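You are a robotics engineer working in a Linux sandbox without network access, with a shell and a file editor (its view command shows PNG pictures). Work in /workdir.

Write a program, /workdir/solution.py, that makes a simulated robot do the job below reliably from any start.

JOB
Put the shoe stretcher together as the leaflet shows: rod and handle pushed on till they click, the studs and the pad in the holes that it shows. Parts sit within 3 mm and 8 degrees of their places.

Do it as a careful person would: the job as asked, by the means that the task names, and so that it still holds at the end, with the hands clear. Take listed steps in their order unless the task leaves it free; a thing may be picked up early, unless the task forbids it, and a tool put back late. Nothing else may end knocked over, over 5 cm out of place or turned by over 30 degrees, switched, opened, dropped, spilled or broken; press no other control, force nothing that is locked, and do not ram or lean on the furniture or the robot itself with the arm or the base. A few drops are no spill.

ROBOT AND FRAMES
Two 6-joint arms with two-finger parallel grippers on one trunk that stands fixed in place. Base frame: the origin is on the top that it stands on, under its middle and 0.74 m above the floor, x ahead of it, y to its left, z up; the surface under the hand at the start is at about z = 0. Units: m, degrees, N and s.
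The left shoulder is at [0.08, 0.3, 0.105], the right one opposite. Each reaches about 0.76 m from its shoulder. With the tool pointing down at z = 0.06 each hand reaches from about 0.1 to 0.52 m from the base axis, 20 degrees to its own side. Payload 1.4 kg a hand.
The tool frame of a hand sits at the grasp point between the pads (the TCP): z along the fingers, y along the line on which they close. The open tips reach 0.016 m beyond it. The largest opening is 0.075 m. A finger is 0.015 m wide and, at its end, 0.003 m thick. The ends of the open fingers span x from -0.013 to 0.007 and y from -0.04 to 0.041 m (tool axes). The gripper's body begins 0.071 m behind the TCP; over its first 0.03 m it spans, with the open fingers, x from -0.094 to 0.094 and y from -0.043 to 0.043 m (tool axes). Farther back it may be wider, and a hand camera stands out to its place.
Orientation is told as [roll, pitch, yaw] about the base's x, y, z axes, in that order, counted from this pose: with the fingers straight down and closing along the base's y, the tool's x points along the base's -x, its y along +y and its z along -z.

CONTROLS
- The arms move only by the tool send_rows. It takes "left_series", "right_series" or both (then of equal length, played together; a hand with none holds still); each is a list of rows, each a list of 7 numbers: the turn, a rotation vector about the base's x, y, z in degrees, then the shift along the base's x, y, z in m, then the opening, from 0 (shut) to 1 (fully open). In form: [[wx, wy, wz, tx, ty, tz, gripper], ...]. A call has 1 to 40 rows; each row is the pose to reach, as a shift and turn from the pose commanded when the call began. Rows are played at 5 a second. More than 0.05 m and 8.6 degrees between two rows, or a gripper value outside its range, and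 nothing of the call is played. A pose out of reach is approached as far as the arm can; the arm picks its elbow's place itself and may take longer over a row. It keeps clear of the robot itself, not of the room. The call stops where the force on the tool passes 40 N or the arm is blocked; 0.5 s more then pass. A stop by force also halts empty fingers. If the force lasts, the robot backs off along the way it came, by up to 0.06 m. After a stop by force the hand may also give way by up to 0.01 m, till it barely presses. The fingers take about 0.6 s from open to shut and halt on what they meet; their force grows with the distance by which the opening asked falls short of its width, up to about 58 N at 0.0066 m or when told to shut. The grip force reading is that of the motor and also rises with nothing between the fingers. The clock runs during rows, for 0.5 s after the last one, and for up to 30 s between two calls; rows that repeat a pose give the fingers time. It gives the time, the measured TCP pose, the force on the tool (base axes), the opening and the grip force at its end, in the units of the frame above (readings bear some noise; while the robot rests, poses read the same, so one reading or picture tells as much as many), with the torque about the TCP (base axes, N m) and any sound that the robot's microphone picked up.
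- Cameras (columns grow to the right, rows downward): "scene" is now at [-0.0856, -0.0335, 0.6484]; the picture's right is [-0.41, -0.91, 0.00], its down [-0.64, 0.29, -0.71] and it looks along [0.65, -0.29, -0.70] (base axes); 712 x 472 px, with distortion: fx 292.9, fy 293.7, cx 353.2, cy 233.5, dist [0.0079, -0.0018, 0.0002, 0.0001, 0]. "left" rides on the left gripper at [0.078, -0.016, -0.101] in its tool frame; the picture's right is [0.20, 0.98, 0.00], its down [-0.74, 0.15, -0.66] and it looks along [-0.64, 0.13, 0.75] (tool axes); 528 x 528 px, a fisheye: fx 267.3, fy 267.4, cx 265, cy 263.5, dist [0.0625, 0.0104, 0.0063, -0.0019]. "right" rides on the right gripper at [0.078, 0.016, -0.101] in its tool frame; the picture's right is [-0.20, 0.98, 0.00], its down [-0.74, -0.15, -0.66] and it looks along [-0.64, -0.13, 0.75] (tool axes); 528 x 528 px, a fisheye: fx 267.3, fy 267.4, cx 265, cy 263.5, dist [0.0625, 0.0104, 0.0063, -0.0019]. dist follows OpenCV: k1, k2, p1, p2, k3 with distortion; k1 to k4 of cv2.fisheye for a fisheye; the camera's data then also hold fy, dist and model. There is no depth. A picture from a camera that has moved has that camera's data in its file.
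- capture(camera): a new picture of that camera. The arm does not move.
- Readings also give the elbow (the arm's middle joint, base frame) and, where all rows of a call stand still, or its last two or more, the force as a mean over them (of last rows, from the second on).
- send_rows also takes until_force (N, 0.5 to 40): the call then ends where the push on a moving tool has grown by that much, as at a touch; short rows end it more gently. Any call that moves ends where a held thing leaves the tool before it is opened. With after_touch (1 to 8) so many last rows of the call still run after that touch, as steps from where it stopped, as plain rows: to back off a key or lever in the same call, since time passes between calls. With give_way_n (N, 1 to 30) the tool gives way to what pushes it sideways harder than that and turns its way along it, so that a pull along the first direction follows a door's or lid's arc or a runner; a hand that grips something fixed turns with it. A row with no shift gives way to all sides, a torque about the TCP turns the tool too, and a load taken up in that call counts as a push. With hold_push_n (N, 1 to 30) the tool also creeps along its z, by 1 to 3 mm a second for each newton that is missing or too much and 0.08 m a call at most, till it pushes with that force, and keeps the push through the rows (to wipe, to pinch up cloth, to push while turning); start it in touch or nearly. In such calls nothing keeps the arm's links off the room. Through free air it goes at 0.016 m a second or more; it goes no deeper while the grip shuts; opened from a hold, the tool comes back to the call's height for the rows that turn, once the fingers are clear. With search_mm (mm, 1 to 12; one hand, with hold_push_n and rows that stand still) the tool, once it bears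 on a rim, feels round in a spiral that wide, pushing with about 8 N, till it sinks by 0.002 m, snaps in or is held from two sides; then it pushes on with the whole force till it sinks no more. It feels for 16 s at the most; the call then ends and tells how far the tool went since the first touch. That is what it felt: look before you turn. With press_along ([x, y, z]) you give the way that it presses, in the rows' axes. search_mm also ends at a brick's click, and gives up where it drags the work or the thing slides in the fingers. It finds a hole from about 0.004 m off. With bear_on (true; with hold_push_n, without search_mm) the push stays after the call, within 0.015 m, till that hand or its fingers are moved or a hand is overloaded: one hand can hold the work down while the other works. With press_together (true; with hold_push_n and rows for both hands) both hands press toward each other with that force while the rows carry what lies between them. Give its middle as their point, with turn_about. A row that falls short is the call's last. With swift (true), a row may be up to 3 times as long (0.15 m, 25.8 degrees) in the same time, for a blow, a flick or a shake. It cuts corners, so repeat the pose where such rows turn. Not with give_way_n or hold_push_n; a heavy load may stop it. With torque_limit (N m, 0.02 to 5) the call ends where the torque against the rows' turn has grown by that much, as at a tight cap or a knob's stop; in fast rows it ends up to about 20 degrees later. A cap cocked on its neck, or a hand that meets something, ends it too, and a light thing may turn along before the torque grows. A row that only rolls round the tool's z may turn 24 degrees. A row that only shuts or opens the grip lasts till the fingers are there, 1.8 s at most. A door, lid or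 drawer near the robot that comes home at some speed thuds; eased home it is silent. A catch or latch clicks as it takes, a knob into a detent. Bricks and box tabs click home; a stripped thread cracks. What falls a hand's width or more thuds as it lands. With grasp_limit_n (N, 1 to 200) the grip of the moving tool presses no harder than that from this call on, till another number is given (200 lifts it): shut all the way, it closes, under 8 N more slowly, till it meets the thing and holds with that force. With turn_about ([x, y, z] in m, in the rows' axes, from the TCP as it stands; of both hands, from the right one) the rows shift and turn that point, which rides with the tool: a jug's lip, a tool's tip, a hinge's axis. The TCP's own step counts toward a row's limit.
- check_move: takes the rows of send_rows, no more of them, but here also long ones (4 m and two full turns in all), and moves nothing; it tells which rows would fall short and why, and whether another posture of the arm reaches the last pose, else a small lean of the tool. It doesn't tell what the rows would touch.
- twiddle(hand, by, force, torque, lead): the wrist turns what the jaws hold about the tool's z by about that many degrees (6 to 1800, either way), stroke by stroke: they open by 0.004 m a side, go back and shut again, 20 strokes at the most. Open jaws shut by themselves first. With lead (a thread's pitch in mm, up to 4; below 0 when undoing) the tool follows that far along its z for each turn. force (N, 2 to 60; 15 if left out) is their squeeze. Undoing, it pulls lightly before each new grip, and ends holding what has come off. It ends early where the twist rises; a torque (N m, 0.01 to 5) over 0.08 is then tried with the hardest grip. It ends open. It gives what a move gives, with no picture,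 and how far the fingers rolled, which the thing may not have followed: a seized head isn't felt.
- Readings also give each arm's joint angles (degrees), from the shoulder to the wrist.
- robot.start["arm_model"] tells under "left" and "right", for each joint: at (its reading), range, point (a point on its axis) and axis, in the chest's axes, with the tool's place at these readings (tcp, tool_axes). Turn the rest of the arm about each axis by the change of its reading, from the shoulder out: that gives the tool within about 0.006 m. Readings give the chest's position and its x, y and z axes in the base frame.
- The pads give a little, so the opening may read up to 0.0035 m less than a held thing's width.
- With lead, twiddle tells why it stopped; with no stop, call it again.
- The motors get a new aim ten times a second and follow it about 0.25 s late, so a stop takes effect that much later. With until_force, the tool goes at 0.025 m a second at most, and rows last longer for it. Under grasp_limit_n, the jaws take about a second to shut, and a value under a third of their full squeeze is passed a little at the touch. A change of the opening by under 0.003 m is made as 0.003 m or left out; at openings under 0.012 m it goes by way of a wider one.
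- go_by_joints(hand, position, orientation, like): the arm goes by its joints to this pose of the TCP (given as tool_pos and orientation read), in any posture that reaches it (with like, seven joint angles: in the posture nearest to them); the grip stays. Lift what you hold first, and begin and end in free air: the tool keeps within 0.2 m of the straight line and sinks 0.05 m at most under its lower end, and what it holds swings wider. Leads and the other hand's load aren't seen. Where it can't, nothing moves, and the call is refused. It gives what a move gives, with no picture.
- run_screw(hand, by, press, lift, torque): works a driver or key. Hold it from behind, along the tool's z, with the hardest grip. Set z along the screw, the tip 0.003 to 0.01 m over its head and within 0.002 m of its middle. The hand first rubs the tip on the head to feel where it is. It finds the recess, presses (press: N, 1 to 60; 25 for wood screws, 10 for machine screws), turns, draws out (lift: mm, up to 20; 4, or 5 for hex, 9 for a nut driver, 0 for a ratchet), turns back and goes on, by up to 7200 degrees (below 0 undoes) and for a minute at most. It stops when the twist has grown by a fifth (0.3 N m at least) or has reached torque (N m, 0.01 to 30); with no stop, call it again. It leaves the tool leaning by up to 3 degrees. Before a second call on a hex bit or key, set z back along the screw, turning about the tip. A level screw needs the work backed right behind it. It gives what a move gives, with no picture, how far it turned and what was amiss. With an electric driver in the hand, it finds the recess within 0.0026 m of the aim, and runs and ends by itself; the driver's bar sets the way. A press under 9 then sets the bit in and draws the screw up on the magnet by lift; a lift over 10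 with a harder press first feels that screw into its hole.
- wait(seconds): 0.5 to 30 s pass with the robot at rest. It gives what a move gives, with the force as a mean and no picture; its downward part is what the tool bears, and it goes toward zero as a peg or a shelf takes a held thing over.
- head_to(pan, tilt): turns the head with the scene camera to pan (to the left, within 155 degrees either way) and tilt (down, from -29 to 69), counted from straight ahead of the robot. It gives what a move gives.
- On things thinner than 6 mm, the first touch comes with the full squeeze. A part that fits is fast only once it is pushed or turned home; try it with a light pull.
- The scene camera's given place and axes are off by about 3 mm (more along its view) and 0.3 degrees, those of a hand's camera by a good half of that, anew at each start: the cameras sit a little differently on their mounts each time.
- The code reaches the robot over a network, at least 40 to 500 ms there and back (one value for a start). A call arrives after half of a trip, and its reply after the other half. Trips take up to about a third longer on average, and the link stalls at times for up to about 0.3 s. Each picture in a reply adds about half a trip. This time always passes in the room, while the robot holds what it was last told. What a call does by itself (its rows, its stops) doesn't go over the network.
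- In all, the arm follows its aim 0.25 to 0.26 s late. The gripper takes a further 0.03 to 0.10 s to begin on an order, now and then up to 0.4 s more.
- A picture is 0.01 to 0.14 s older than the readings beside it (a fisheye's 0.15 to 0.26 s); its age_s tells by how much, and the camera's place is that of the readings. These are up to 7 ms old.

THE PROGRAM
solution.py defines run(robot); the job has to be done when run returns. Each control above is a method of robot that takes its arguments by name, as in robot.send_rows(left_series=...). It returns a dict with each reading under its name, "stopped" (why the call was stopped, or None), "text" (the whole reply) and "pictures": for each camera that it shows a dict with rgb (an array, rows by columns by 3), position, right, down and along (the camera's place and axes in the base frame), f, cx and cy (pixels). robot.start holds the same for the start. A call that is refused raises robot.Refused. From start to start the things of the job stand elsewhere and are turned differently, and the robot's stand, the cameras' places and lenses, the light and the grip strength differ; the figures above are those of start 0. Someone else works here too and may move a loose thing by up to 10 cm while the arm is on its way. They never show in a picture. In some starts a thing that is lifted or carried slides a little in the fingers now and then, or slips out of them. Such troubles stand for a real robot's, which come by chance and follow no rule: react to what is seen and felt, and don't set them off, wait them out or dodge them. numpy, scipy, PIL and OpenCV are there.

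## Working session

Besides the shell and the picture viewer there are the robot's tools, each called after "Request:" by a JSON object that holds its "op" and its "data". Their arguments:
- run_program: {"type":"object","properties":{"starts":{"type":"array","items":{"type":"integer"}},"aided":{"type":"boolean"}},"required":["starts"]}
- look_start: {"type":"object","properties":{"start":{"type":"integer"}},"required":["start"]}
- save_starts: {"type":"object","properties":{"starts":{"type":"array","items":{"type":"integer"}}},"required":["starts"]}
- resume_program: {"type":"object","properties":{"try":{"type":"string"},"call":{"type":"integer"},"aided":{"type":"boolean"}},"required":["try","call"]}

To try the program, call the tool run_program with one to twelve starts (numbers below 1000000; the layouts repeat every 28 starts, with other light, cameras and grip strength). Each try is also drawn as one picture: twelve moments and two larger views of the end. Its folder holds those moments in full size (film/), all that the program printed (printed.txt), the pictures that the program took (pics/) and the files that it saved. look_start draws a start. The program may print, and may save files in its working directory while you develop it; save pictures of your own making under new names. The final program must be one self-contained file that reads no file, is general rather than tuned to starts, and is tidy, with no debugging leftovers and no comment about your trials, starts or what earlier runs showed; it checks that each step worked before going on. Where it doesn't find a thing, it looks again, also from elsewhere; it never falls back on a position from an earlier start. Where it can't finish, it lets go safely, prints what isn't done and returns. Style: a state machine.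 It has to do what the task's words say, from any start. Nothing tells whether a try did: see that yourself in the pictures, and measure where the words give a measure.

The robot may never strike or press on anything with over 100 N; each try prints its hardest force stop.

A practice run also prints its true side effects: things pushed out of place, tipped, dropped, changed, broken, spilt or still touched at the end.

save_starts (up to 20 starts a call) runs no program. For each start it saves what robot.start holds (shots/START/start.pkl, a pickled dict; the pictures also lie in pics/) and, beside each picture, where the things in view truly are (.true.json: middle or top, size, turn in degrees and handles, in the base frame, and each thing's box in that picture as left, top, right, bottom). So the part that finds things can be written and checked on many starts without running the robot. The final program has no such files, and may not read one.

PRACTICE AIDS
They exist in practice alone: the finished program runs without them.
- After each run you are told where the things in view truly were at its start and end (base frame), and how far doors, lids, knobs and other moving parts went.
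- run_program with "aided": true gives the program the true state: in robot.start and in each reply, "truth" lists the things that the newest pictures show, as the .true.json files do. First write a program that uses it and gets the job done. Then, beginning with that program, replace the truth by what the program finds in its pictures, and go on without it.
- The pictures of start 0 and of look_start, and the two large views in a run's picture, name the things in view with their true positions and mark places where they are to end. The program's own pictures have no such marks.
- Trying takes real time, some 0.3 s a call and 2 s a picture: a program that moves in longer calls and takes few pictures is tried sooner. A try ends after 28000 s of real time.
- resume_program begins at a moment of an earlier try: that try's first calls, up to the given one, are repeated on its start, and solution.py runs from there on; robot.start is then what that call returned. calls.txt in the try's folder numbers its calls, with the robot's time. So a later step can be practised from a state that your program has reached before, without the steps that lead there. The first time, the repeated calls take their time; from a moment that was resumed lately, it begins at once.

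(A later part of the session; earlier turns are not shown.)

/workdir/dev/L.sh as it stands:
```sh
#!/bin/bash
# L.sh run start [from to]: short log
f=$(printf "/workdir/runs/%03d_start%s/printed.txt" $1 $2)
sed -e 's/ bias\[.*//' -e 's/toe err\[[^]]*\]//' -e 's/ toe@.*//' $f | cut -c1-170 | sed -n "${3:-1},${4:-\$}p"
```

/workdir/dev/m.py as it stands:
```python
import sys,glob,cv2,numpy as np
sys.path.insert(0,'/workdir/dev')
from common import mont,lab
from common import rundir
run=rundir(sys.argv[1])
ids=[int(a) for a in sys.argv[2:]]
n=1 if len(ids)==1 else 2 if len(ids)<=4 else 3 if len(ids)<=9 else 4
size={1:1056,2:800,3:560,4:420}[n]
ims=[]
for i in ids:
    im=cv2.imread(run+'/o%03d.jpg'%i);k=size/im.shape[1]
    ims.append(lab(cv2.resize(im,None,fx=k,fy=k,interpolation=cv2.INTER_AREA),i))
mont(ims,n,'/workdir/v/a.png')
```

```bash
cd /workdir && dev/L.sh 46 67024 236 300 | cut -c1-150; echo ======; dev/L.sh 46 71033 228 300 | cut -c1-150
```

```text
      right c 0.0 g 0.0 [25.8  0.   0. ] tilt 45 q [30 64 27 51 21 20] at [192.8 -73.8] yaw -0
      right c 1.2 g 0.0 [25.8  0.   0. ] tilt 45 q [40 52 60 25  7  4] at [115.9  21.8] yaw 30
      left c 1.1 g 0.5 [25.8  0.   0. ] tilt 35 q [-30  50  57  56 -30 -55] at [115.9  21.8] yaw 30
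      left c 3.1 g 0.5 [25.8  0.   0. ] tilt 35 q [-31  25  97  31 -18 -27] at [38.5 41.5] yaw 1
MAKE_ROOM handle [call 283, 1287 s, clock 704]
PUT_DOWN handle [call 283, 1287 s, clock 704]
  look 97 [285] r board 0.73/131 handle 0.92/90 | handle err[6.9 -0.6 -0.3] 
  look 98 [287] r handle 0.93/90 | handle err[7.5 -1.2 0.2] 
  look 99 [291] r board 0.72/131 handle 0.85/84 | handle err[8.9 -0.9 0.1]  miss[-0.9 3.3 -55.7]
CHOOSE handle [call 291, 1312 s, clock 722]
PLAN handle [call 291, 1312 s, clock 722]
   plan cost 7.2
      left c 3.6 g 0.5 [25.8  0.   0. ] tilt 36 q [-31  56  46  64 -32 -52] at [118.1  22. ] yaw 28
      left c 3.1 g 0.5 [25.8  0.   0. ] tilt 35 q [-31  25  97  31 -18 -27] at [38.4 41.2] yaw 1
MAKE_ROOM handle [call 291, 1312 s, clock 722]
TAKE handle [call 293, 1319 s, clock 731]
  look 100 [298] l handle 1.00/88 | handle err[8. -1.3 0.3]  miss[-6.8 2.5 -64. ]
  look 101 [300] l handle 1.00/95 | handle err[8. -1.3 0.3]  miss[-4.3 -1.4 -38. ]
  look 102 [302] l board 0.72/151 handle 1.00/105 | handle err[8.1 -1.4 0.2]  miss[1. 0.8 -17.7]
  look 103 [304] l heel 0.68/88 rod 0.63/51 handle 1.00/113 | handle err[8.1 -1.3 0.2]  miss[-1.4 0. -1.8]
  look 104 [306] l heel 0.58/91 rod 0.73/51 handle 1.00/113 | handle err[8.1 -1.3 0.2]  miss[-2.2 -1.1 -1.4]
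  look 105 [308] l heel 0.65/94 rod 0.69/48 handle 1.00/112 | handle err[8.1 -1.3 0.2]  miss[-2.6 -0.1 -2.4]
  look 106 [310] l heel 0.60/92 rod 0.71/51 handle 1.00/113 | handle err[8.1 -1.3 0.2]  miss[-1.7 -0.7 -1.6]
  look 107 [312] l heel 0.68/97 rod 0.69/52 handle 1.00/112 | handle err[8.1 -1.4 0.3]  miss[-1.6 0.5 -1.7]
  look 108 [315] l heel 0.62/74 handle 0.96/96 | handle err[12.1 -3.6 6.6] 
   closed 52.7 for 53.6
MAKE_ROOM handle [call 315, 1384 s, clock 778]
  look 109 [317] l board 0.68/112 rack 0.00/148 heel 0.00/113 spacer 0.00/12 handle 0.00/72 LOST['handle', 'toe'] | handle err[14.2 -3.1 10. ]  off[28
  TROUBLE the handle is not where it was
RECOVER handle [call 317, 1393 s, clock 781]
  look 110 [318] l heel 0.12/67 spacer 0.12/34 handle 0.99/71 LOST['toe'] | handle err[6.4 -0.3 -0.7]  off[29.7 1.6 4.6] tilt[-0.2 -0.9]
CHOOSE handle [call 318, 1397 s, clock 781]
FIND handle [call 318, 1397 s, clock 781]
  look 111 [319] s handle 0.33/12 | handle err[6.6 -0.7 -0.6]  off[29.8 1.5 4.7] tilt[-0.1 -1. ]
   followed handle [-1.   3.   0.4  2.   0.   0.7]
  look 112 [322] r handle 1.00/25 | handle err[7.5 -1.7 0.6]  off[32. 0.4 6.6] tilt[0.4 -3.6]
CHOOSE handle [call 322, 1407 s, clock 793]
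PLAN handle [call 322, 1407 s, clock 793]
   plan cost 4.3
      left c 0.0 g 0.0 [25.8  0.   0. ] tilt 35 q [-29  31  85  37 -17 -25] at [69.8 41.1] yaw 1
      left c 3.4 g 0.0 [25.8  0.   0. ] tilt 38 q [-31  23 101  26 -19 -26] at [37.7 40.5] yaw 0
MAKE_ROOM handle [call 322, 1407 s, clock 793]
  look 113 [330] r | handle err[7.1 -1.2 -0.1]  off[33.7 -0. 8.8] tilt[0.4 -3.4]
  look 114 [332] r | handle err[7.2 -1.2 -0.1]  off[33.9 0. 8.9] tilt[0.3 -3.4]
  look 115 [334] r stud2 0.71/24 | handle err[7.2 -1.3 -0. ]  off[34. 0. 8.9] tilt[0.3 -3.4]
  look 116 [336] r heel 0.65/23 | handle err[7.2 -1.3 0. ]  off[34. 0. 9.] tilt[0.3 -3.4]
  look 117 [339] r toe 0.66/111 heel 0.68/22 | handle err[7.3 -1.2 0.1]  off[34.2 0.2 9.1] tilt[0.3 -3.4]
LINE_UP handle [call 339, 1482 s, clock 854]
   exert r 3deg [-3.3 -1.3 -3.6] F [0.1 0.3 9.2]
  look 118 [342] l board 0.71/73 | handle err[6.2 -0.1 -2.7]  off[29.3 3. -8.4] tilt[0. -1.]
  look 119 [344] l | handle err[6.4 -1.1 -3.3]  off[24.5 0.1 -0.3] tilt[-0. -0.1]
ENGAGE handle [call 344, 1500 s, clock 863]
  look 120 [346] l heel 0.71/112 | handle err[6.5 -0.7 -3.4]  off[8.4 1.3 -2.3] tilt[0.3 -0.4]
SEAT handle [call 346, 1514 s, clock 869]
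  look 121 [348] l spacer 0.70/40 | handle err[5.1 -1.8 -2. ]  off[3.9 1. -0.3] tilt[1.5 1. ]
   exert l 7deg [-3.3  0.2 -1.5] F [ 7.   0.2 -1.6] r 3deg [1.  0.2 0.4] F [-2.5 -2.   6.5]
   exert l 9deg [-3.7  0.5 -1.4] F [ 8.1 -0.2 -0.5] r 3deg [-0.2  0.  -0.1] F [-3.6 -2.   8.4]
   exert l 11deg [-2.2  0.1 -0.6] F [10.7 -1.7 -1. ] r 4deg [ 0.1 -0.1 -0.2] F [-4.8 -0.9 10.9]
   exert l 13deg [-0.6  0.4 -0.1] F [10.8  0.6 -0.3] r 4deg [ 0.   0.  -0.1] F [-4.9 -1.1 12.6]
   exert l 16deg [-0.6  0.2 -0.2] F [13.5 -0.5  0.2] r 4deg [ 0.1 -0.1 -0.1] F [-5.1 -1.  14. ]
   [354] send_rows !! heard: snap
   exert l 18deg [-1.2 -0.3 -0. ] F [14.  -0.3  0.1] r 5deg [ 0.  -0.1 -0.3] F [-6.6 -0.9 14.4]
   exert l 0deg [ 4.6 -0.7  1.9] F [ 0.6  0.6 -1.3]
   exert r 0deg [-0.8  0.9  1.7] F [-1.1 -1.3  0.2]
  look 122 [357] l board 0.52/107 spacer 0.73/44 | handle err[6. -1.1 -2.6]  off[-1.5 1. -1.5] tilt[1.2 -0.6]
======
   plan cost 11.2
      right c 2.0 g 0.5 [25.8  0.   0. ] tilt 45 q [30 61 39 42 22 24] at [195.7 -75.6] yaw -0
      right c 1.3 g 0.5 [25.8  0.   0. ] tilt 45 q [40 52 60 26  8  9] at [115.9  21.8] yaw 30
      left c 1.2 g 0.5 [25.8  0.   0. ] tilt 30 q [-30  54  49  62 -28 -54] at [115.9  21.8] yaw 30
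      left c 2.7 g 0.5 [25.8  0.   0. ] tilt 30 q [-31  25  95  37 -18 -29] at [24.  49.7] yaw 3
MAKE_ROOM handle [call 278, 1192 s, clock 667]
TAKE handle [call 278, 1192 s, clock 667]
  look 97 [281] r handle 0.98/83 | handle err[4.7 -3.1 -0.1]  miss[-3.6 -4.9 -62.2]
  look 98 [283] r handle 0.99/94 | handle err[4.7 -3.3 -0.1]  miss[3.3 0.7 -32.1]
  look 99 [285] r handle 1.00/102 | handle err[4.8 -3.2 -0.1]  miss[-2.9 -0.7 -20.7]
  look 100 [287] r board 0.61/113 handle 0.87/108 | handle err[4.8 -3.1 -0.1]  miss[-2.2 1.6 -2.3]
  look 101 [289] r board 0.70/93 handle 0.81/110 | handle err[4.7 -3.2 -0.1]  miss[3.3 -0.5 2.2]
  look 102 [291] r board 0.63/107 handle 0.85/109 | handle err[4.7 -3.1 -0. ]  miss[-1.4 -0.4 -1.8]
  look 103 [293] r board 0.66/102 handle 0.79/75 | handle err[4.7 -3.1 -0. ]  miss[-0.1 -0.7 -0.8]
  BADlook 104 [296] r | handle err[2.7 -4.8 -9.5] 
   closed 52.9 for 53.6
PLAN handle [call 296, 1231 s, clock 700]
   plan cost 8.5
      right c 0.0 g 0.0 [25.8  0.   0. ] tilt 45 q [30 67 21 55 22 24] at [195.5 -76.2] yaw -0
      right c 1.1 g 0.0 [25.8  0.   0. ] tilt 45 q [40 52 60 26  8  9] at [115.9  21.9] yaw 30
      left c 1.2 g 0.5 [25.8  0.   0. ] tilt 30 q [-30  54  49  62 -28 -54] at [115.9  21.9] yaw 30
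      left c 2.7 g 0.5 [25.8  0.   0. ] tilt 30 q [-31  25  95  37 -18 -29] at [23.8 49.8] yaw 3
MAKE_ROOM handle [call 296, 1232 s, clock 700]
PUT_DOWN handle [call 296, 1232 s, clock 700]
  look 105 [298] r heel 0.60/25 rod 0.00/54 handle 0.83/90 LOST['toe'] | handle err[2.5 -3.7 -0.9] 
  look 106 [300] r rack 0.00/96 rod 0.64/25 handle 0.92/90 LOST['toe'] | handle err[4.3 -4.1 0.6] 
  look 107 [304] r heel 0.00/70 rod 0.66/29 handle 0.94/85 LOST['toe'] | handle err[3.6 -2.4 0.1]  miss[1.8 4. -53.2]
CHOOSE handle [call 304, 1268 s, clock 724]
FIND handle [call 304, 1268 s, clock 724]
  look 108 [305] s | handle err[4. -3.4 0.1] 
  look 109 [308] l handle 0.87/15 | handle err[4.1 -3.4 0.2] 
CHOOSE handle [call 308, 1281 s, clock 736]
PLAN handle [call 308, 1281 s, clock 736]
   plan cost 7.1
      left c 3.6 g 0.5 [25.8  0.   0. ] tilt 36 q [-32  55  47  63 -35 -52] at [118.  23.] yaw 29
      left c 3.1 g 0.5 [25.8  0.   0. ] tilt 35 q [-32  21 102  29 -21 -28] at [22.7 49.5] yaw 3
MAKE_ROOM handle [call 308, 1282 s, clock 736]
TAKE handle [call 310, 1289 s, clock 745]
  look 110 [313] l handle 1.00/85 | handle err[5.4 -3.5 0.1]  miss[1.2 1.3 -68.6]
  look 111 [315] l heel 0.61/66 handle 0.99/101 | handle err[5.5 -3.6 0. ]  miss[-3.8 0.4 -37.7]
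  look 112 [317] l handle 0.99/110 | handle err[5.5 -3.6 0. ]  miss[0.8 0.1 -17.4]
  look 113 [319] l handle 0.99/84 | handle err[5.4 -3.8 0.1]  miss[-2.4 0.4 -1.1]
  look 114 [321] l handle 1.00/84 | handle err[5.3 -3.8 0.2]  miss[-1.6 1.3 -2.4]
  look 115 [323] l handle 0.99/84 | handle err[5.3 -3.8 0.2]  miss[-1.2 0.5 -2. ]
  look 116 [325] l rod 0.71/17 handle 0.99/81 | handle err[5.3 -3.8 0.2]  miss[-1.7 0.4 -1.5]
  look 117 [327] l handle 0.98/83 | handle err[5.2 -3.8 0.2]  miss[-1.5 -1.1 -1.6]
  look 118 [330] l board 0.47/161 rod 0.51/37 handle 0.98/104 | handle err[4.3 -0.6 0.9] 
   closed 52.9 for 53.6
MAKE_ROOM handle [call 330, 1344 s, clock 782]
  BADlook 119 [332] l | handle err[17.8 -10.1 13.6]  off[30.1 -0.1 4.9] tilt[-0.2 -1.1]
  look 120 [337] r heel 0.74/23 handle 0.00/12 | handle err[5.6 -2.3 0.2]  off[32.7 -0.8 9.4] tilt[-0.1 -0.8]
  look 121 [339] r | handle err[4.9 -2.5 0.1]  off[33. -0.8 9.3] tilt[-0. -0.8]
  look 122 [341] r heel 0.62/26 | handle err[5.1 -2.5 0.3]  off[33.2 -0.7 9.6] tilt[0. -0.8]
  look 123 [343] r heel 0.35/23 | handle err[5.1 -2.6 0.4]  off[33.3 -0.8 9.7] tilt[0. -0.8]
  look 124 [346] r heel 0.50/24 | handle err[5.4 -2.6 0.5]  off[33.5 1.6 9.7] tilt[0.6 -0.7]
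LINE_UP handle [call 346, 1409 s, clock 831]
   exert r 3deg [-3.2 -1.4 -2.9] F [-0.4  0.8  9.8]
  look 125 [349] l handle 1.00/17 | handle err[5.7 -1.4 0. ]  off[30.4 0.5 -5.8] tilt[-0.3 -0.7]
  look 126 [351] l handle 0.96/47 | handle err[6.5 -1.3 0.2]  off[25.7 -0.2 1.1] tilt[-0. 0.]
  look 127 [353] l handle 0.91/44 | handle err[6.7 -2. -0.4]  off[25.8 0.2 0.6] tilt[-0.1 0. ]
ENGAGE handle [call 353, 1435 s, clock 844]
  look 128 [355] l heel 0.73/82 | handle err[5.9 -2.3 -0.6]  off[9.2 2. 0.3] tilt[1.2 0.1]
SEAT handle [call 355, 1448 s, clock 850]
  look 129 [357] l | handle err[5.4 -3.9 -0.4]  off[1.9 1. -0.5] tilt[0.6 0.3]
   exert l 7deg [-4.2 -0.3 -0.9] F [ 5.6 -0.1 -0.5] r 3deg [ 1.6 -0.1 -0.1] F [-3.  -3.   7.6]
   exert l 9deg [-1.3  0.4 -0.6] F [6.3 0.  0.5] r 3deg [0.1 0.  0. ] F [-3.8  0.3 10. ]
   exert l 11deg [-1.   0.1 -0.5] F [10.3 -0.6  0.1] r 4deg [ 0.1 -0.1 -0.1] F [-4.2 -0.6 11.4]
   exert l 14deg [-1.   0.3  0.1] F [11.4  0.7 -0.9] r 4deg [-0.2 -0.1 -0.2] F [-3.9 -2.3 11.7]
   exert l 16deg [-0.7  0.3 -0.2] F [13.8  0.2  0.5] r 4deg [ 0.2 -0.2 -0. ] F [-5.6 -1.4 14.7]
   [363] send_rows !! heard: snap
   exert l 18deg [-1.7 -0.   0.1] F [14.1 -0.2  2. ] r 5deg [ 0.1 -0.1 -0.1] F [-7.1 -0.4 15.1]
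   exert l 0deg [ 5.3 -0.1  2.1] F [-0.7 -0.7  0.1]
   [365] send_rows !! stopped in row 4 (right hand): the held thing left the tool; the commanded pose is now the measured one
```

```bash
cd /workdir && dev/L.sh 46 65015 226 262 | cut -c1-150; echo ======; dev/L.sh 46 279577 196 245 | cut -c1-150
```

```text
      right c 2.8 g 0.5 [25.8  0.   0. ] tilt 40 q [30 62 34 46 19 21] at [194.4 -76.2] yaw 1
      right c 2.6 g 0.5 [25.8  0.   0. ] tilt 40 q [52 47 62 44 31 43] at [25.7 38.7] yaw -1
MAKE_ROOM handle [call 290, 1231 s, clock 704]
  look 102 [297] l | handle err[-0.3 -0.2 -0.2]  miss[212.8 -480.6 -410.4]
  look 103 [299] l | handle err[-0.3 -0.2 -0.2]  miss[213. -480.5 -410.1]
  look 104 [301] l | handle err[-0.4 -0.2 -0.2]  miss[213. -480.5 -410. ]
  look 105 [303] l | handle err[-0.3 -0.2 -0.2]  miss[213.1 -480.5 -410. ]
  look 106 [306] l | handle err[-0.3 -0.2 -0.2]  miss[213.2 -480.4 -409.9]
TAKE handle [call 306, 1281 s, clock 749]
  look 107 [310] r board 0.53/193 handle 0.99/84 | handle err[-0.1 -0.4 -0.2]  miss[-4.8 -0.6 -65.6]
  look 108 [312] r handle 1.00/96 | handle err[-0. -0.2 -0.2]  miss[-4.9 0.2 -36.2]
  look 109 [314] r handle 0.98/102 | handle err[-0.1 -0.3 -0.2]  miss[4.3 0. -13.5]
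  look 110 [316] r handle 0.89/108 | handle err[-0.1 -0.3 -0.2]  miss[6.6 -1. 4.9]
  look 111 [318] r handle 0.99/108 | handle err[-0.1 -0.3 -0.2]  miss[2.6 0.5 2.1]
  look 112 [320] r handle 0.97/111 | handle err[-0.2 -0.2 -0.2]  miss[-0.9 -0.1 -1.5]
  look 113 [322] r handle 0.99/112 | handle err[-0.2 -0.2 -0.2]  miss[1.6 -1.2 1.6]
  look 114 [324] r handle 0.99/112 | handle err[-0.2 -0.2 -0.2]  miss[-7.4 0.5 -6.2]
  TROUBLE the right hand doesn't get to the handle
   closed 71.8 for 53.6
RECOVER handle [call 324, 1381 s, clock 786]
CHOOSE handle [call 325, 1385 s, clock 788]
PLAN handle [call 325, 1385 s, clock 788]
   plan cost 12.0
      right c 1.4 g 0.5 [25.8  0.   0. ] tilt 45 q [31 55 50 33 22 21] at [194.  -76.2] yaw 0
      right c 1.2 g 0.5 [25.8  0.   0. ] tilt 45 q [41 49 66 19  8  5] at [115.9  21.8] yaw 30
      left c 0.7 g 0.5 [25.8  0.   0. ] tilt 35 q [-31  45  65  49 -29 -54] at [115.9  21.8] yaw 30
      left c 3.8 g 0.5 [25.8  0.   0. ] tilt 35 q [-33  19 104  24 -16 -26] at [25.3 37.8] yaw -1
MAKE_ROOM handle [call 325, 1386 s, clock 788]
TAKE handle [call 330, 1401 s, clock 806]
  look 115 [333] r handle 0.99/85 | handle err[-0.2 -0.2 -0.2]  miss[3.9 -0.9 -56.8]
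  look 116 [335] r handle 0.99/93 | handle err[-0.2 -0.1 -0.2]  miss[1.9 -1.7 -34. ]
  look 117 [337] r handle 0.99/99 | handle err[-0.2 -0.2 -0.2]  miss[-0.1 2.2 -18.7]
  look 118 [339] r board 0.73/93 handle 0.92/107 | handle err[-0.2 -0.1 -0.2]  miss[-3.4 -0.4 -3.1]
  look 119 [341] r board 0.68/96 handle 0.86/107 | handle err[-0.2 -0.1 -0.1]  miss[0.9 -1.5 0.6]
  look 120 [344] r handle 0.82/91 | handle err[0.6 -0.8 -0.5] 
   closed 53.1 for 53.6
PLAN handle [call 344, 1423 s, clock 829]
======
      right c 1.3 g 0.5 [25.8  0.   0. ] tilt 45 q [40 52 61 25  8  9] at [115.9  21.9] yaw 30
      left c 1.0 g 0.5 [25.8  0.   0. ] tilt 35 q [-31  50  57  56 -33 -55] at [115.9  21.9] yaw 30
      left c 3.1 g 0.5 [25.8  0.   0. ] tilt 35 q [-33  23 100  29 -20 -26] at [26.2 38.3] yaw -1
MAKE_ROOM handle [call 248, 1104 s, clock 619]
TAKE handle [call 248, 1104 s, clock 619]
  look 86 [251] r board 0.63/169 handle 0.96/84 | handle err[10.1 -2.2 -0. ]  miss[-4.2 -5. -62.7]
  look 87 [253] r handle 1.00/92 | handle err[10.1 -2.4 0. ]  miss[1.2 1.5 -34.4]
  look 88 [255] r handle 0.97/102 | handle err[10.2 -2.3 0. ]  miss[-3.2 -1.5 -21. ]
  look 89 [257] r board 0.61/108 handle 0.85/110 | handle err[10.3 -2.2 0. ]  miss[-2. 0.2 -1.5]
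  look 90 [259] r board 0.62/107 handle 0.86/109 | handle err[10.3 -2.2 0.1]  miss[-1.2 -0.1 -0.8]
  BADlook 91 [262] r | handle err[9. -2.6 -4.4] 
   closed 53.0 for 53.6
PLAN handle [call 262, 1138 s, clock 645]
   plan cost 8.6
      right c 0.0 g 0.0 [25.8  0.   0. ] tilt 45 q [31 68 21 53 23 26] at [195.3 -72.2] yaw -1
      right c 1.1 g 0.0 [25.8  0.   0. ] tilt 45 q [40 52 61 25  8  9] at [115.9  21.9] yaw 30
      left c 1.0 g 0.5 [25.8  0.   0. ] tilt 35 q [-31  50  57  56 -33 -55] at [115.9  21.9] yaw 30
      left c 3.1 g 0.5 [25.8  0.   0. ] tilt 35 q [-33  23 100  29 -20 -26] at [26.1 38.3] yaw -1
MAKE_ROOM handle [call 262, 1139 s, clock 645]
PUT_DOWN handle [call 262, 1139 s, clock 645]
  BADlook 92 [264] r | handle err[9.3 0.5 2. ] 
  look 93 [266] r handle 0.95/93 | handle err[10.5 -2.3 0.6] 
  look 94 [270] r handle 0.97/87 | handle err[10.4 -2. 0.1]  miss[-1.7 -5.5 -56.2]
CHOOSE handle [call 270, 1171 s, clock 667]
PLAN handle [call 270, 1171 s, clock 667]
   plan cost 6.4
      left c 2.7 g 0.5 [25.8  0.   0. ] tilt 36 q [-30  45  67  47 -30 -56] at [116.2  22.6] yaw 31
      left c 3.1 g 0.5 [25.8  0.   0. ] tilt 35 q [-33  23 100  29 -20 -26] at [25.8 38.1] yaw -1
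MAKE_ROOM handle [call 270, 1172 s, clock 667]
TAKE handle [call 272, 1179 s, clock 676]
  look 95 [276] l handle 1.00/87 | handle err[10.3 -2. 0.1]  miss[-3.2 -3. -64.5]
  look 96 [278] l handle 1.00/94 | handle err[10.2 -1.9 0.1]  miss[0.2 -0.6 -33.7]
  look 97 [280] l board 0.73/166 heel 0.73/99 rod 0.69/51 handle 0.97/104 | handle err[10.1 -2. 0.2]  miss[-0.4 0.4 -18.3]
  look 98 [282] l handle 1.00/114 | handle err[9.9 -2.1 0.3]  miss[-2.3 -1.6 -1.7]
  look 99 [284] l handle 1.00/113 | handle err[9.9 -2.1 0.3]  miss[-1.4 -1.4 -1.9]
  look 100 [286] l handle 1.00/112 | handle err[9.9 -2.1 0.3]  miss[-1.3 -1. -2.2]
  look 101 [288] l handle 1.00/113 | handle err[9.9 -2.1 0.3]  miss[-1.5 -1.2 -2.1]
  look 102 [290] l handle 1.00/113 | handle err[9.9 -2.1 0.3]  miss[-1.4 -0.7 -2.1]
  look 103 [293] l heel 0.52/56 handle 1.00/100 | handle err[10.6 -1.8 -0.3] 
   closed 53.2 for 53.6
MAKE_ROOM handle [call 293, 1249 s, clock 722]
  look 104 [295] l handle 0.99/97 | handle err[11. -1.9 -1. ]  off[35.1 3.3 7.3] tilt[0.9 -1. ]
  look 105 [299] r handle 0.00/10 | handle err[10.2 -1.4 -0.4]  off[34.4 3. 7.9] tilt[1. -1.1]
  look 106 [301] r | handle err[10.1 -1.5 -0.4]  off[34.3 2.9 7.9] tilt[1. -1.1]
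  look 107 [303] r | handle err[9.9 -1.6 -0.3]  off[34.2 2.9 8. ] tilt[1. -1.1]
  look 108 [305] r | handle err[11. -1.6 -0.2]  off[34.2 2.8 8.1] tilt[0.9 -1.1]
  look 109 [308] r heel 0.74/23 | handle err[10.8 -1.8 -0.1]  off[34.2 2.7 8.2] tilt[0.9 -1.1]
LINE_UP handle [call 308, 1313 s, clock 764]
   exert r 4deg [-3.5 -1.9 -4.6] F [-1.2 -0.7  8.9]
  look 110 [311] l handle 0.95/43 | handle err[11. -1.9 -0.5]  off[29.3 -0.3 -4.3] tilt[-0.1 -0.7]
```

```bash
cd /workdir && python3 dev/m.py 46/67024 107 108 109 110 && cp v/a.png v/a1.png && python3 dev/m.py 46/71033 103 104 105 106 107 117 118 119 125
```

```text
(no output)
```

View /workdir/v/a1.png

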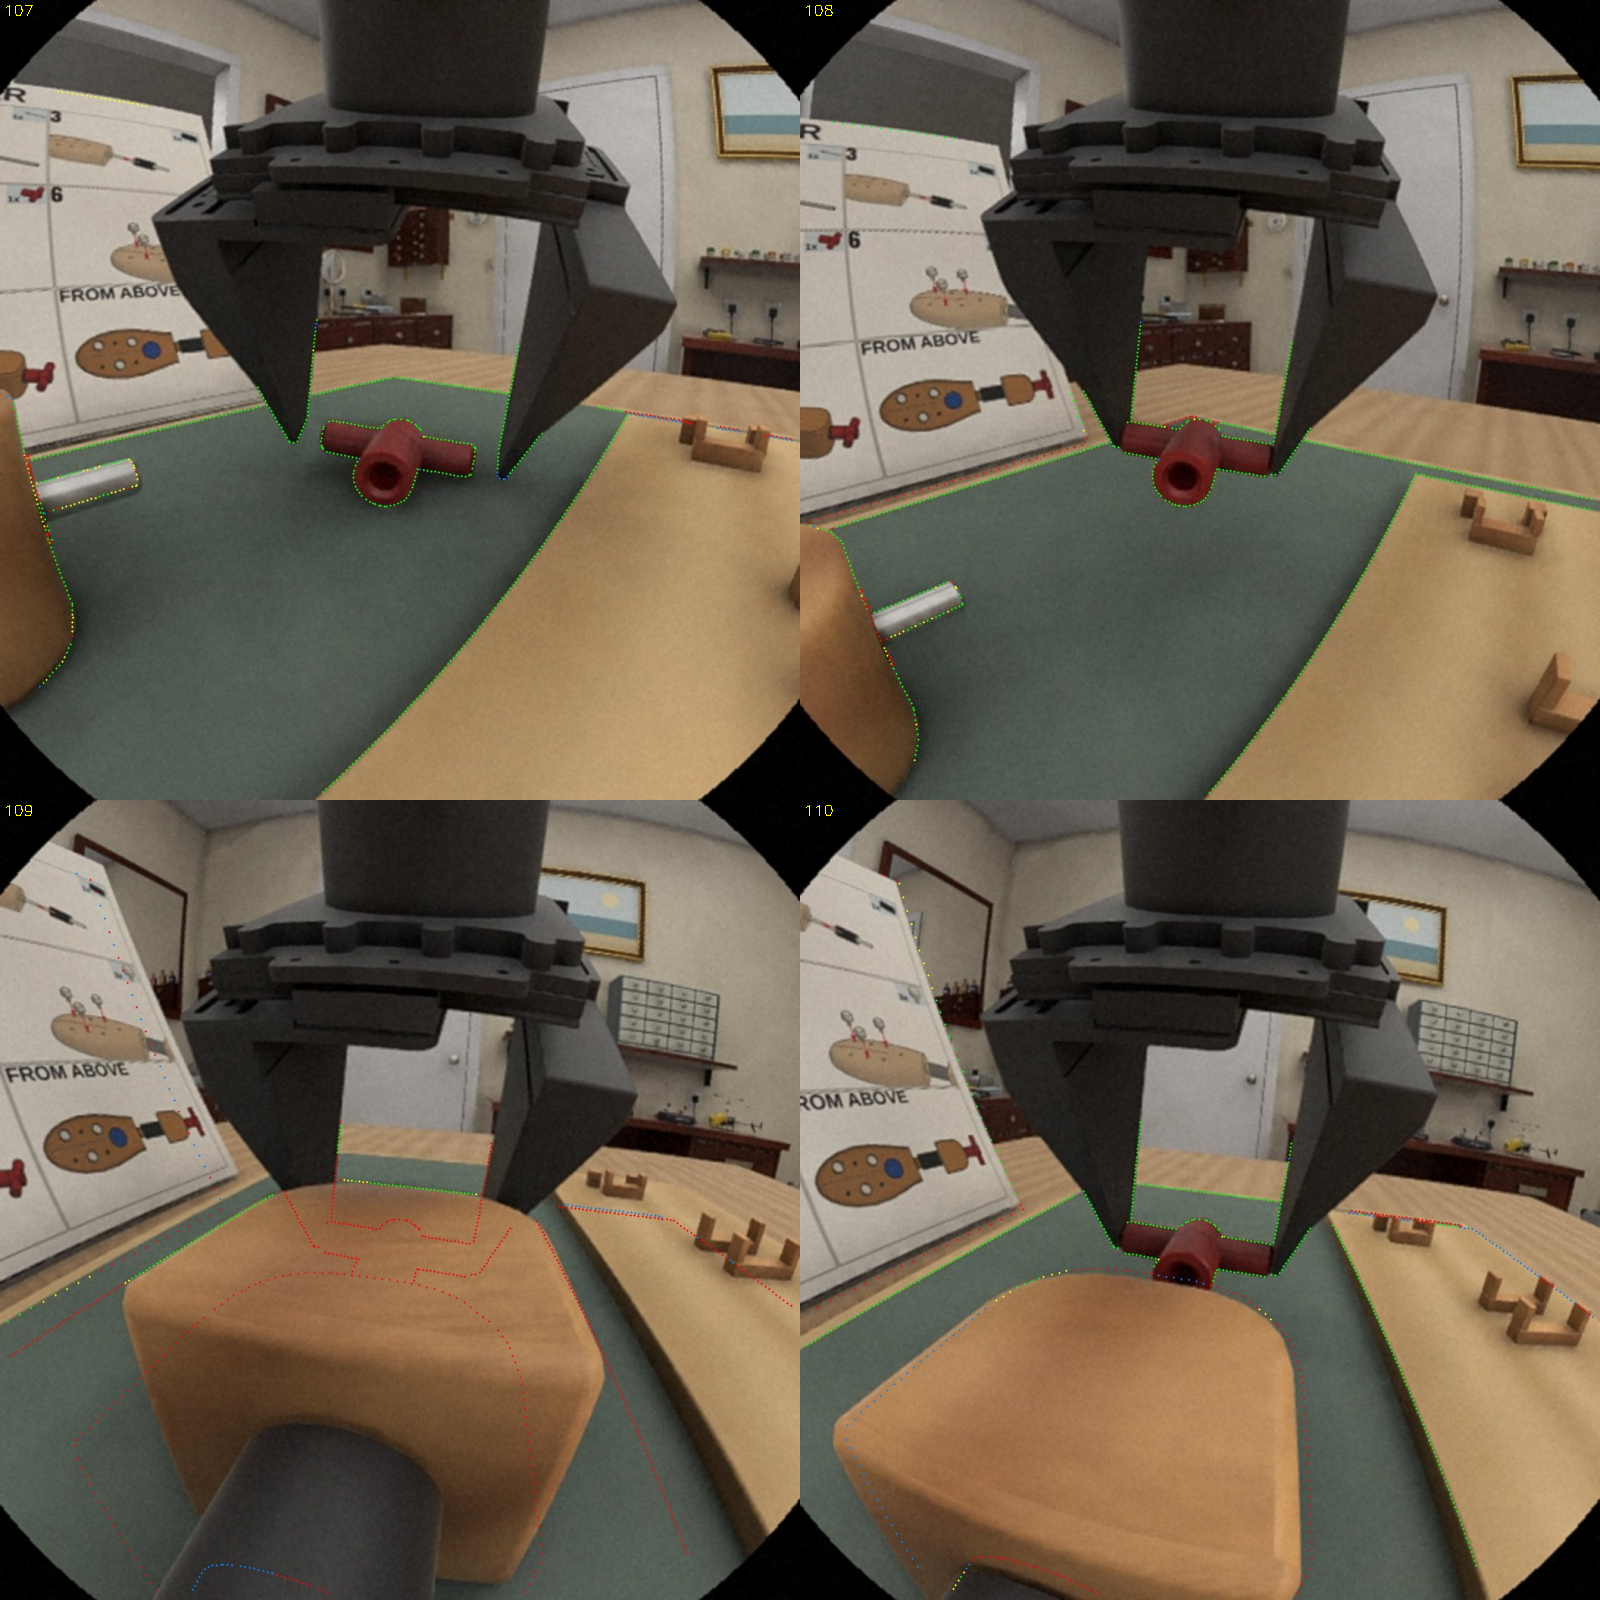

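View /workdir/v/a.png

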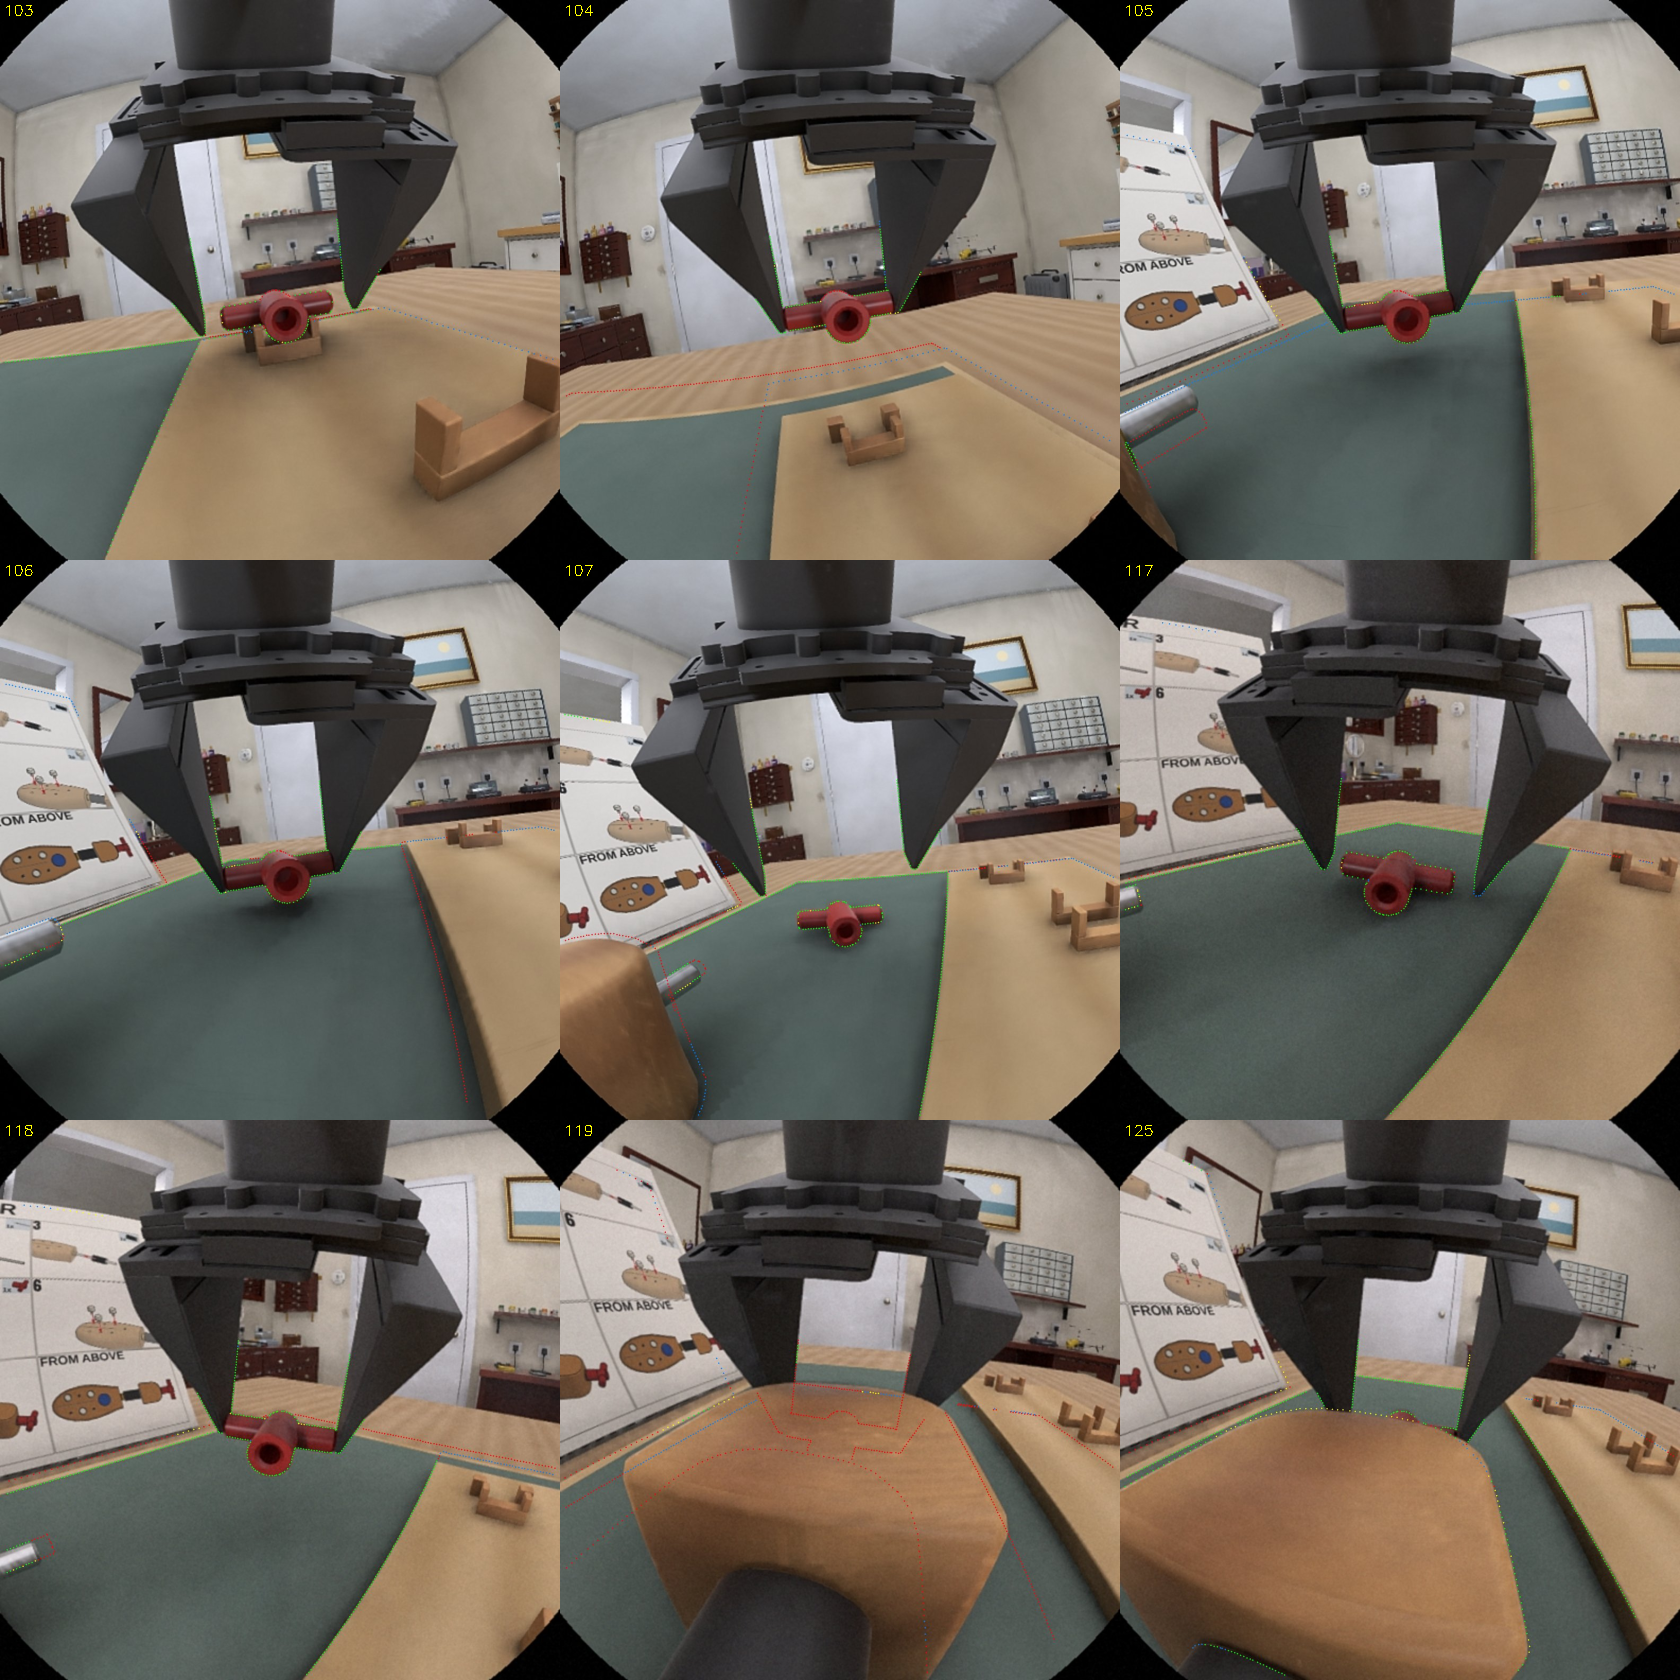

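```bash
cd /workdir && sed -n 130,330p src/d_motion.py; sed -n '312,319p' runs/046_start67024/calls.txt; sed -n '292,298p;328,333p' runs/046_start71033/calls.txt
```

```text
                if is_free([corner, rest[-1]]):
                    corners = near[-1] + rest[::-1]
                    return corners[::-1] if attempt % 2 else corners
    return None


def lean_for(world, side, q, force, point):
    """By how much an arm that stays at q has to be aimed past it to exert `force` at `point`."""
    return world.true_chain(side, q).torques(force, point) / STIFFNESS


def bearable(q, lean):
    return np.abs(lean).max() <= MOST_LEAN and joint_room(q + lean).min() > 0


def arms_gap(commands):
    """The least distance of the arms at a pair of commands: the robot keeps them apart where they are aimed."""
    chains = {side: Chain(side, commands[side]) for side in SIDES}
    limbs = {side: arm_solids(chains[side])[1:] for side in SIDES}
    gaps = []
    for side, chain in chains.items():
        solids = [(solid, chain.tool @ pose) for solid, pose in hand_solids(side, 0.03)] + limbs[side]
        points = np.vstack([carry(pose, solid.probes) for solid, pose in solids])
        gaps += [limb.clearance(carry(inverse(pose), points)).min() for limb, pose in limbs[OTHER[side]]]
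    return min(gaps)


class Rig:
    """The robot's controls, in terms of the world model.

    An arm's command is the sum of three sets of joint angles. aim: where it is to rest. bias: what
    makes up for its sag. lean: what makes it exert a force. width: that of a hand's load.
    adrift: after a stop it is not known exactly what command the robot counts its rows from.
    """

    def __init__(self, robot):
        self.robot, self.world, self.readings = robot, World(robot.start), robot.start
        self.aim, self.command = dict(self.world.joints), dict(self.world.joints)
        self.bias = {side: np.zeros(6) for side in SIDES}
        self.lean = {side: np.zeros(6) for side in SIDES}
        self.asked_opening = {side: MAX_OPENING for side in SIDES}
        self.width = {side: 0.0 for side in SIDES}
        self.shakes = {side: 0 for side in SIDES}
        self.clicks, self.adrift = 0, False
        self.dice = np.random.default_rng(0)

    def call(self, control, **arguments):
        try:
            reply = getattr(self.robot, control)(**arguments)
        except self.robot.Refused as refusal:
            raise Trouble(f"{control} was refused: {refusal}") from None
        if "left_tool_pos" in reply:
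            self.readings = reply
            self.world.take_readings(reply)
        self.clicks += any(word in str(reply.get("heard")) for word in ("snap", "click"))
        return reply

    def dropper(self):
        """The hand whose fingers have shut on nothing since they took hold, or None."""
        return next((side for side in SIDES if self.width[side] and self.world.opening[side] < self.width[side] - 4.5 * MM), None)

    def rows(self, side, commands):
        start = Chain(side, self.command[side]).tool
        grip = float(np.clip(self.asked_opening[side] / MAX_OPENING, 0, 1))
        steps = [step_between(start, Chain(side, q).tool) for q in commands]
        return [[*map(float, step[:3] / DEG), *map(float, step[3:]), grip] for step in steps]

    def send(self, commands):
        """Sends equally many joint commands to both arms, in as many calls as it takes."""
        lead = max(len(dense(side, [self.command[side], commands[side][0]])) for side in SIDES)
        commands = {side: [*np.linspace(self.command[side], way[0], lead + 1)[1:], *way[1:]] for side, way in commands.items()}
        count = 40 if max(np.ptp(way, axis=0).max() for way in commands.values()) < 50 * DEG else 22
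        reply = self.call("send_rows", **{side + "_series": self.rows(side, commands[side][:count]) for side in SIDES})
        stopped, short = reply["stopped"], re.findall(r"(\w+) hand out of reach.*?row (\d+).*?short by ([\d.]+) m", reply["text"])
        before, self.command = self.command, {side: commands[side][:count][-1] for side in SIDES}
        if short:
            self.fall_short({side: [before[side], *commands[side]] for side in SIDES}, short)
        self.adrift |= bool(short or stopped)
        if stopped or not any(lean.any() for lean in self.lean.values()):
            self.anchor()
        # A fork that the toe block leaves also counts as a grip that is lost; that is no reason to stop.
        if short or self.dropper() or (stopped and "left the tool" not in stopped):
            for side in SIDES:
                leaning = self.lean[side].any() and not stopped
                self.lean[side] = (self.command[side] - self.bias[side] - self.aim[side]) * leaning
                self.aim[side] = self.command[side] - self.bias[side] - self.lean[side]
            if "other arm" in reply["text"]:
                raise Crowding("the arms are in each other's way")
            raise Trouble(stopped or ("a pose is out of reach" if short else "a part has left the fingers"))
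        if stopped:
            count = int(re.search(r"row (\d+)", stopped).group(1)) - 1
        if count < len(commands["left"]):
            self.send({side: way[count:] for side, way in commands.items()})

    def anchor(self):
        """If adrift, commands each arm to the very pose that it reads."""
        sides, self.adrift = SIDES * self.adrift, False
        for side in sides:
            readings, self.command[side] = self.readings, self.world.joints[side]
            try:
                self.call("go_by_joints", hand=side, position=list(readings[side + "_tool_pos"]),
                          orientation=list(readings[side + "_orientation"]), like=list(readings[side + "_joint angles"]))
            except Trouble:
                self.adrift = True

    def fall_short(self, commands, reports):
        """Takes back the commands to where a call ended that did not reach a row. reports: (side, row, metres)."""
        row = min(int(report[1]) for report in reports)
        self.command = {side: commands[side][row] for side in SIDES}
        for side, _, metres in reports:
            start, end = commands[side][row - 1:row + 1]
            length = np.linalg.norm((Chain(side, end).tool - Chain(side, start).tool)[:3, 3])
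            self.command[side] = end + (start - end) * min(float(metres) / max(length, MM), 1)

    def play(self, side, path):
        """Takes an arm's aim through a path of joint angles."""
        paths = {side: path, OTHER[side]: [self.aim[OTHER[side]]] * len(path)}
        self.aim[side] = path[-1]
        self.send({arm: [q + self.bias[arm] + self.lean[arm] for q in paths[arm]] for arm in SIDES})

    def set_opening(self, side, opening):
        self.asked_opening[side], self.width[side] = opening, 0.0
        self.play(side, [self.aim[side]] * 5)

    def exert(self, leans, aims=()):
        """Changes the arms' leans, and with them their aims, little by little."""
        self.lean.update(leans)
        self.aim.update(aims)
        goals = {side: self.aim[side] + self.bias[side] + self.lean[side] for side in SIDES}
        count = 2 + int(max(np.abs(goals[side] - self.command[side]).max() for side in SIDES) / (2 * DEG))
        self.send({side: [*np.linspace(self.command[side], goal, count)[1:], goal] for side, goal in goals.items()})

    def relax(self, sides=SIDES):
        leaning = [side for side in sides if self.lean[side].any()]
        if leaning:
            self.exert({side: np.zeros(6) for side in leaning})
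        for side in leaning:
            self.world.loosen_arm(side, 0.3)

    def joints_for(self, side, *tools):
        """The joint angles for the first of some poses that is within reach."""
        for tool in tools:
            q = self.world.joints_for(side, tool)
            if joint_room(q).min() >= (JOINT_MARGIN / 2 if tool is tools[-1] else JOINT_MARGIN):
                return q
        raise Trouble(f"the {side} hand can't reach its goal")

    def travel(self, side, goal):
        """Goes round all things to the joint angles `goal`."""
        world = self.world
        opening = world.opening[side] if self.width[side] else max(world.opening[side], self.asked_opening[side])
        for divisor, berth in ((1, 2), (2, 3.5), (2, 2), (5, 4), (5, 1)):
            room = TRAVEL_GAP / divisor
            corners = find_route(Obstacles(world, side, berth=berth), world.joints[side], goal, opening, room, self.dice)
            if corners:
                self.shakes[side] = 0
                stride = 0.01 + room * (0.4 if self.width[side] else 1)
                return self.play(side, dense(side, [self.aim[side]] + corners[1:], stride) + [goal] * 3)
        raise Trouble(f"no free way for the {side} hand")

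    def line(self, side, tools, step):
        """The path along which the hand goes straight from its aim to one pose after the other."""
        path = []
        for start, end in zip([self.world.hand_at(side, self.aim[side]), *tools], tools):
            way = step_between(start, end)
            count = 1 + int(max(np.linalg.norm(way[:3]) / (4 * DEG), np.linalg.norm(way[3:]) / step))
            path += [self.joints_for(side, nudged(start, way * (i + 1) / count)) for i in range(count)]
        return path

    def move(self, side, *tools, step=0.012):
        path = self.line(side, tools, step)
        self.play(side, path + path[-1:] * 2)

    def settle(self, side, tool, strength=1.0):
        """Goes straight to a pose in free air, shakes the joints into place and learns their bias."""
        path = self.line(side, [tool], 0.012)
        self.shakes[side] = 1 if len(path) > 3 else self.shakes[side] + 1
        self.play(side, path + [path[-1] + k * strength * SHAKE for k in FADING])
        change = (self.aim[side] - self.world.joints[side]) * max(1 / self.shakes[side], 0.33)
        bias = np.clip(self.bias[side] + change, -MOST_BIAS, MOST_BIAS)
        self.aim[side], self.bias[side] = self.aim[side] + self.bias[side] - bias, bias

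    def glide(self, side, *tools, step=1.5 * MM, strength=0.8):
        """Goes slowly straight through poses; the shaking keeps the joints from sticking and parts from jamming."""
        path = self.line(side, tools, step)
        shaken = [q + (-1) ** (len(path) - i) * strength * SHAKE for i, q in enumerate(path)]
        self.play(side, shaken + [path[-1] + k * strength * SHAKE for k in FADING[2:]])

    def capture(self, camera):
        picture = Picture(camera, self.call("capture", camera=camera)["pictures"][camera])
        if camera in SIDES:
            self.world.learn_mount(picture)
        if self.world.is_known("board"):
            self.world.balance(picture)
        return picture
312 774.1 s capture
313 776.6 s send_rows
314 778.5 s send_rows
315 778.6 s capture
316 781.3 s send_rows
317 781.4 s capture
318 785.5 s capture
319 786.1 s capture
292 696.5 s send_rows
293 696.6 s capture
294 698.8 s send_rows
295 700.5 s send_rows
296 700.6 s capture
297 707.9 s send_rows
298 707.9 s capture
328 780.7 s send_rows
329 782.5 s send_rows
330 782.5 s capture
331 788.2 s send_rows
332 788.3 s capture
333 792.8 s send_rows
```

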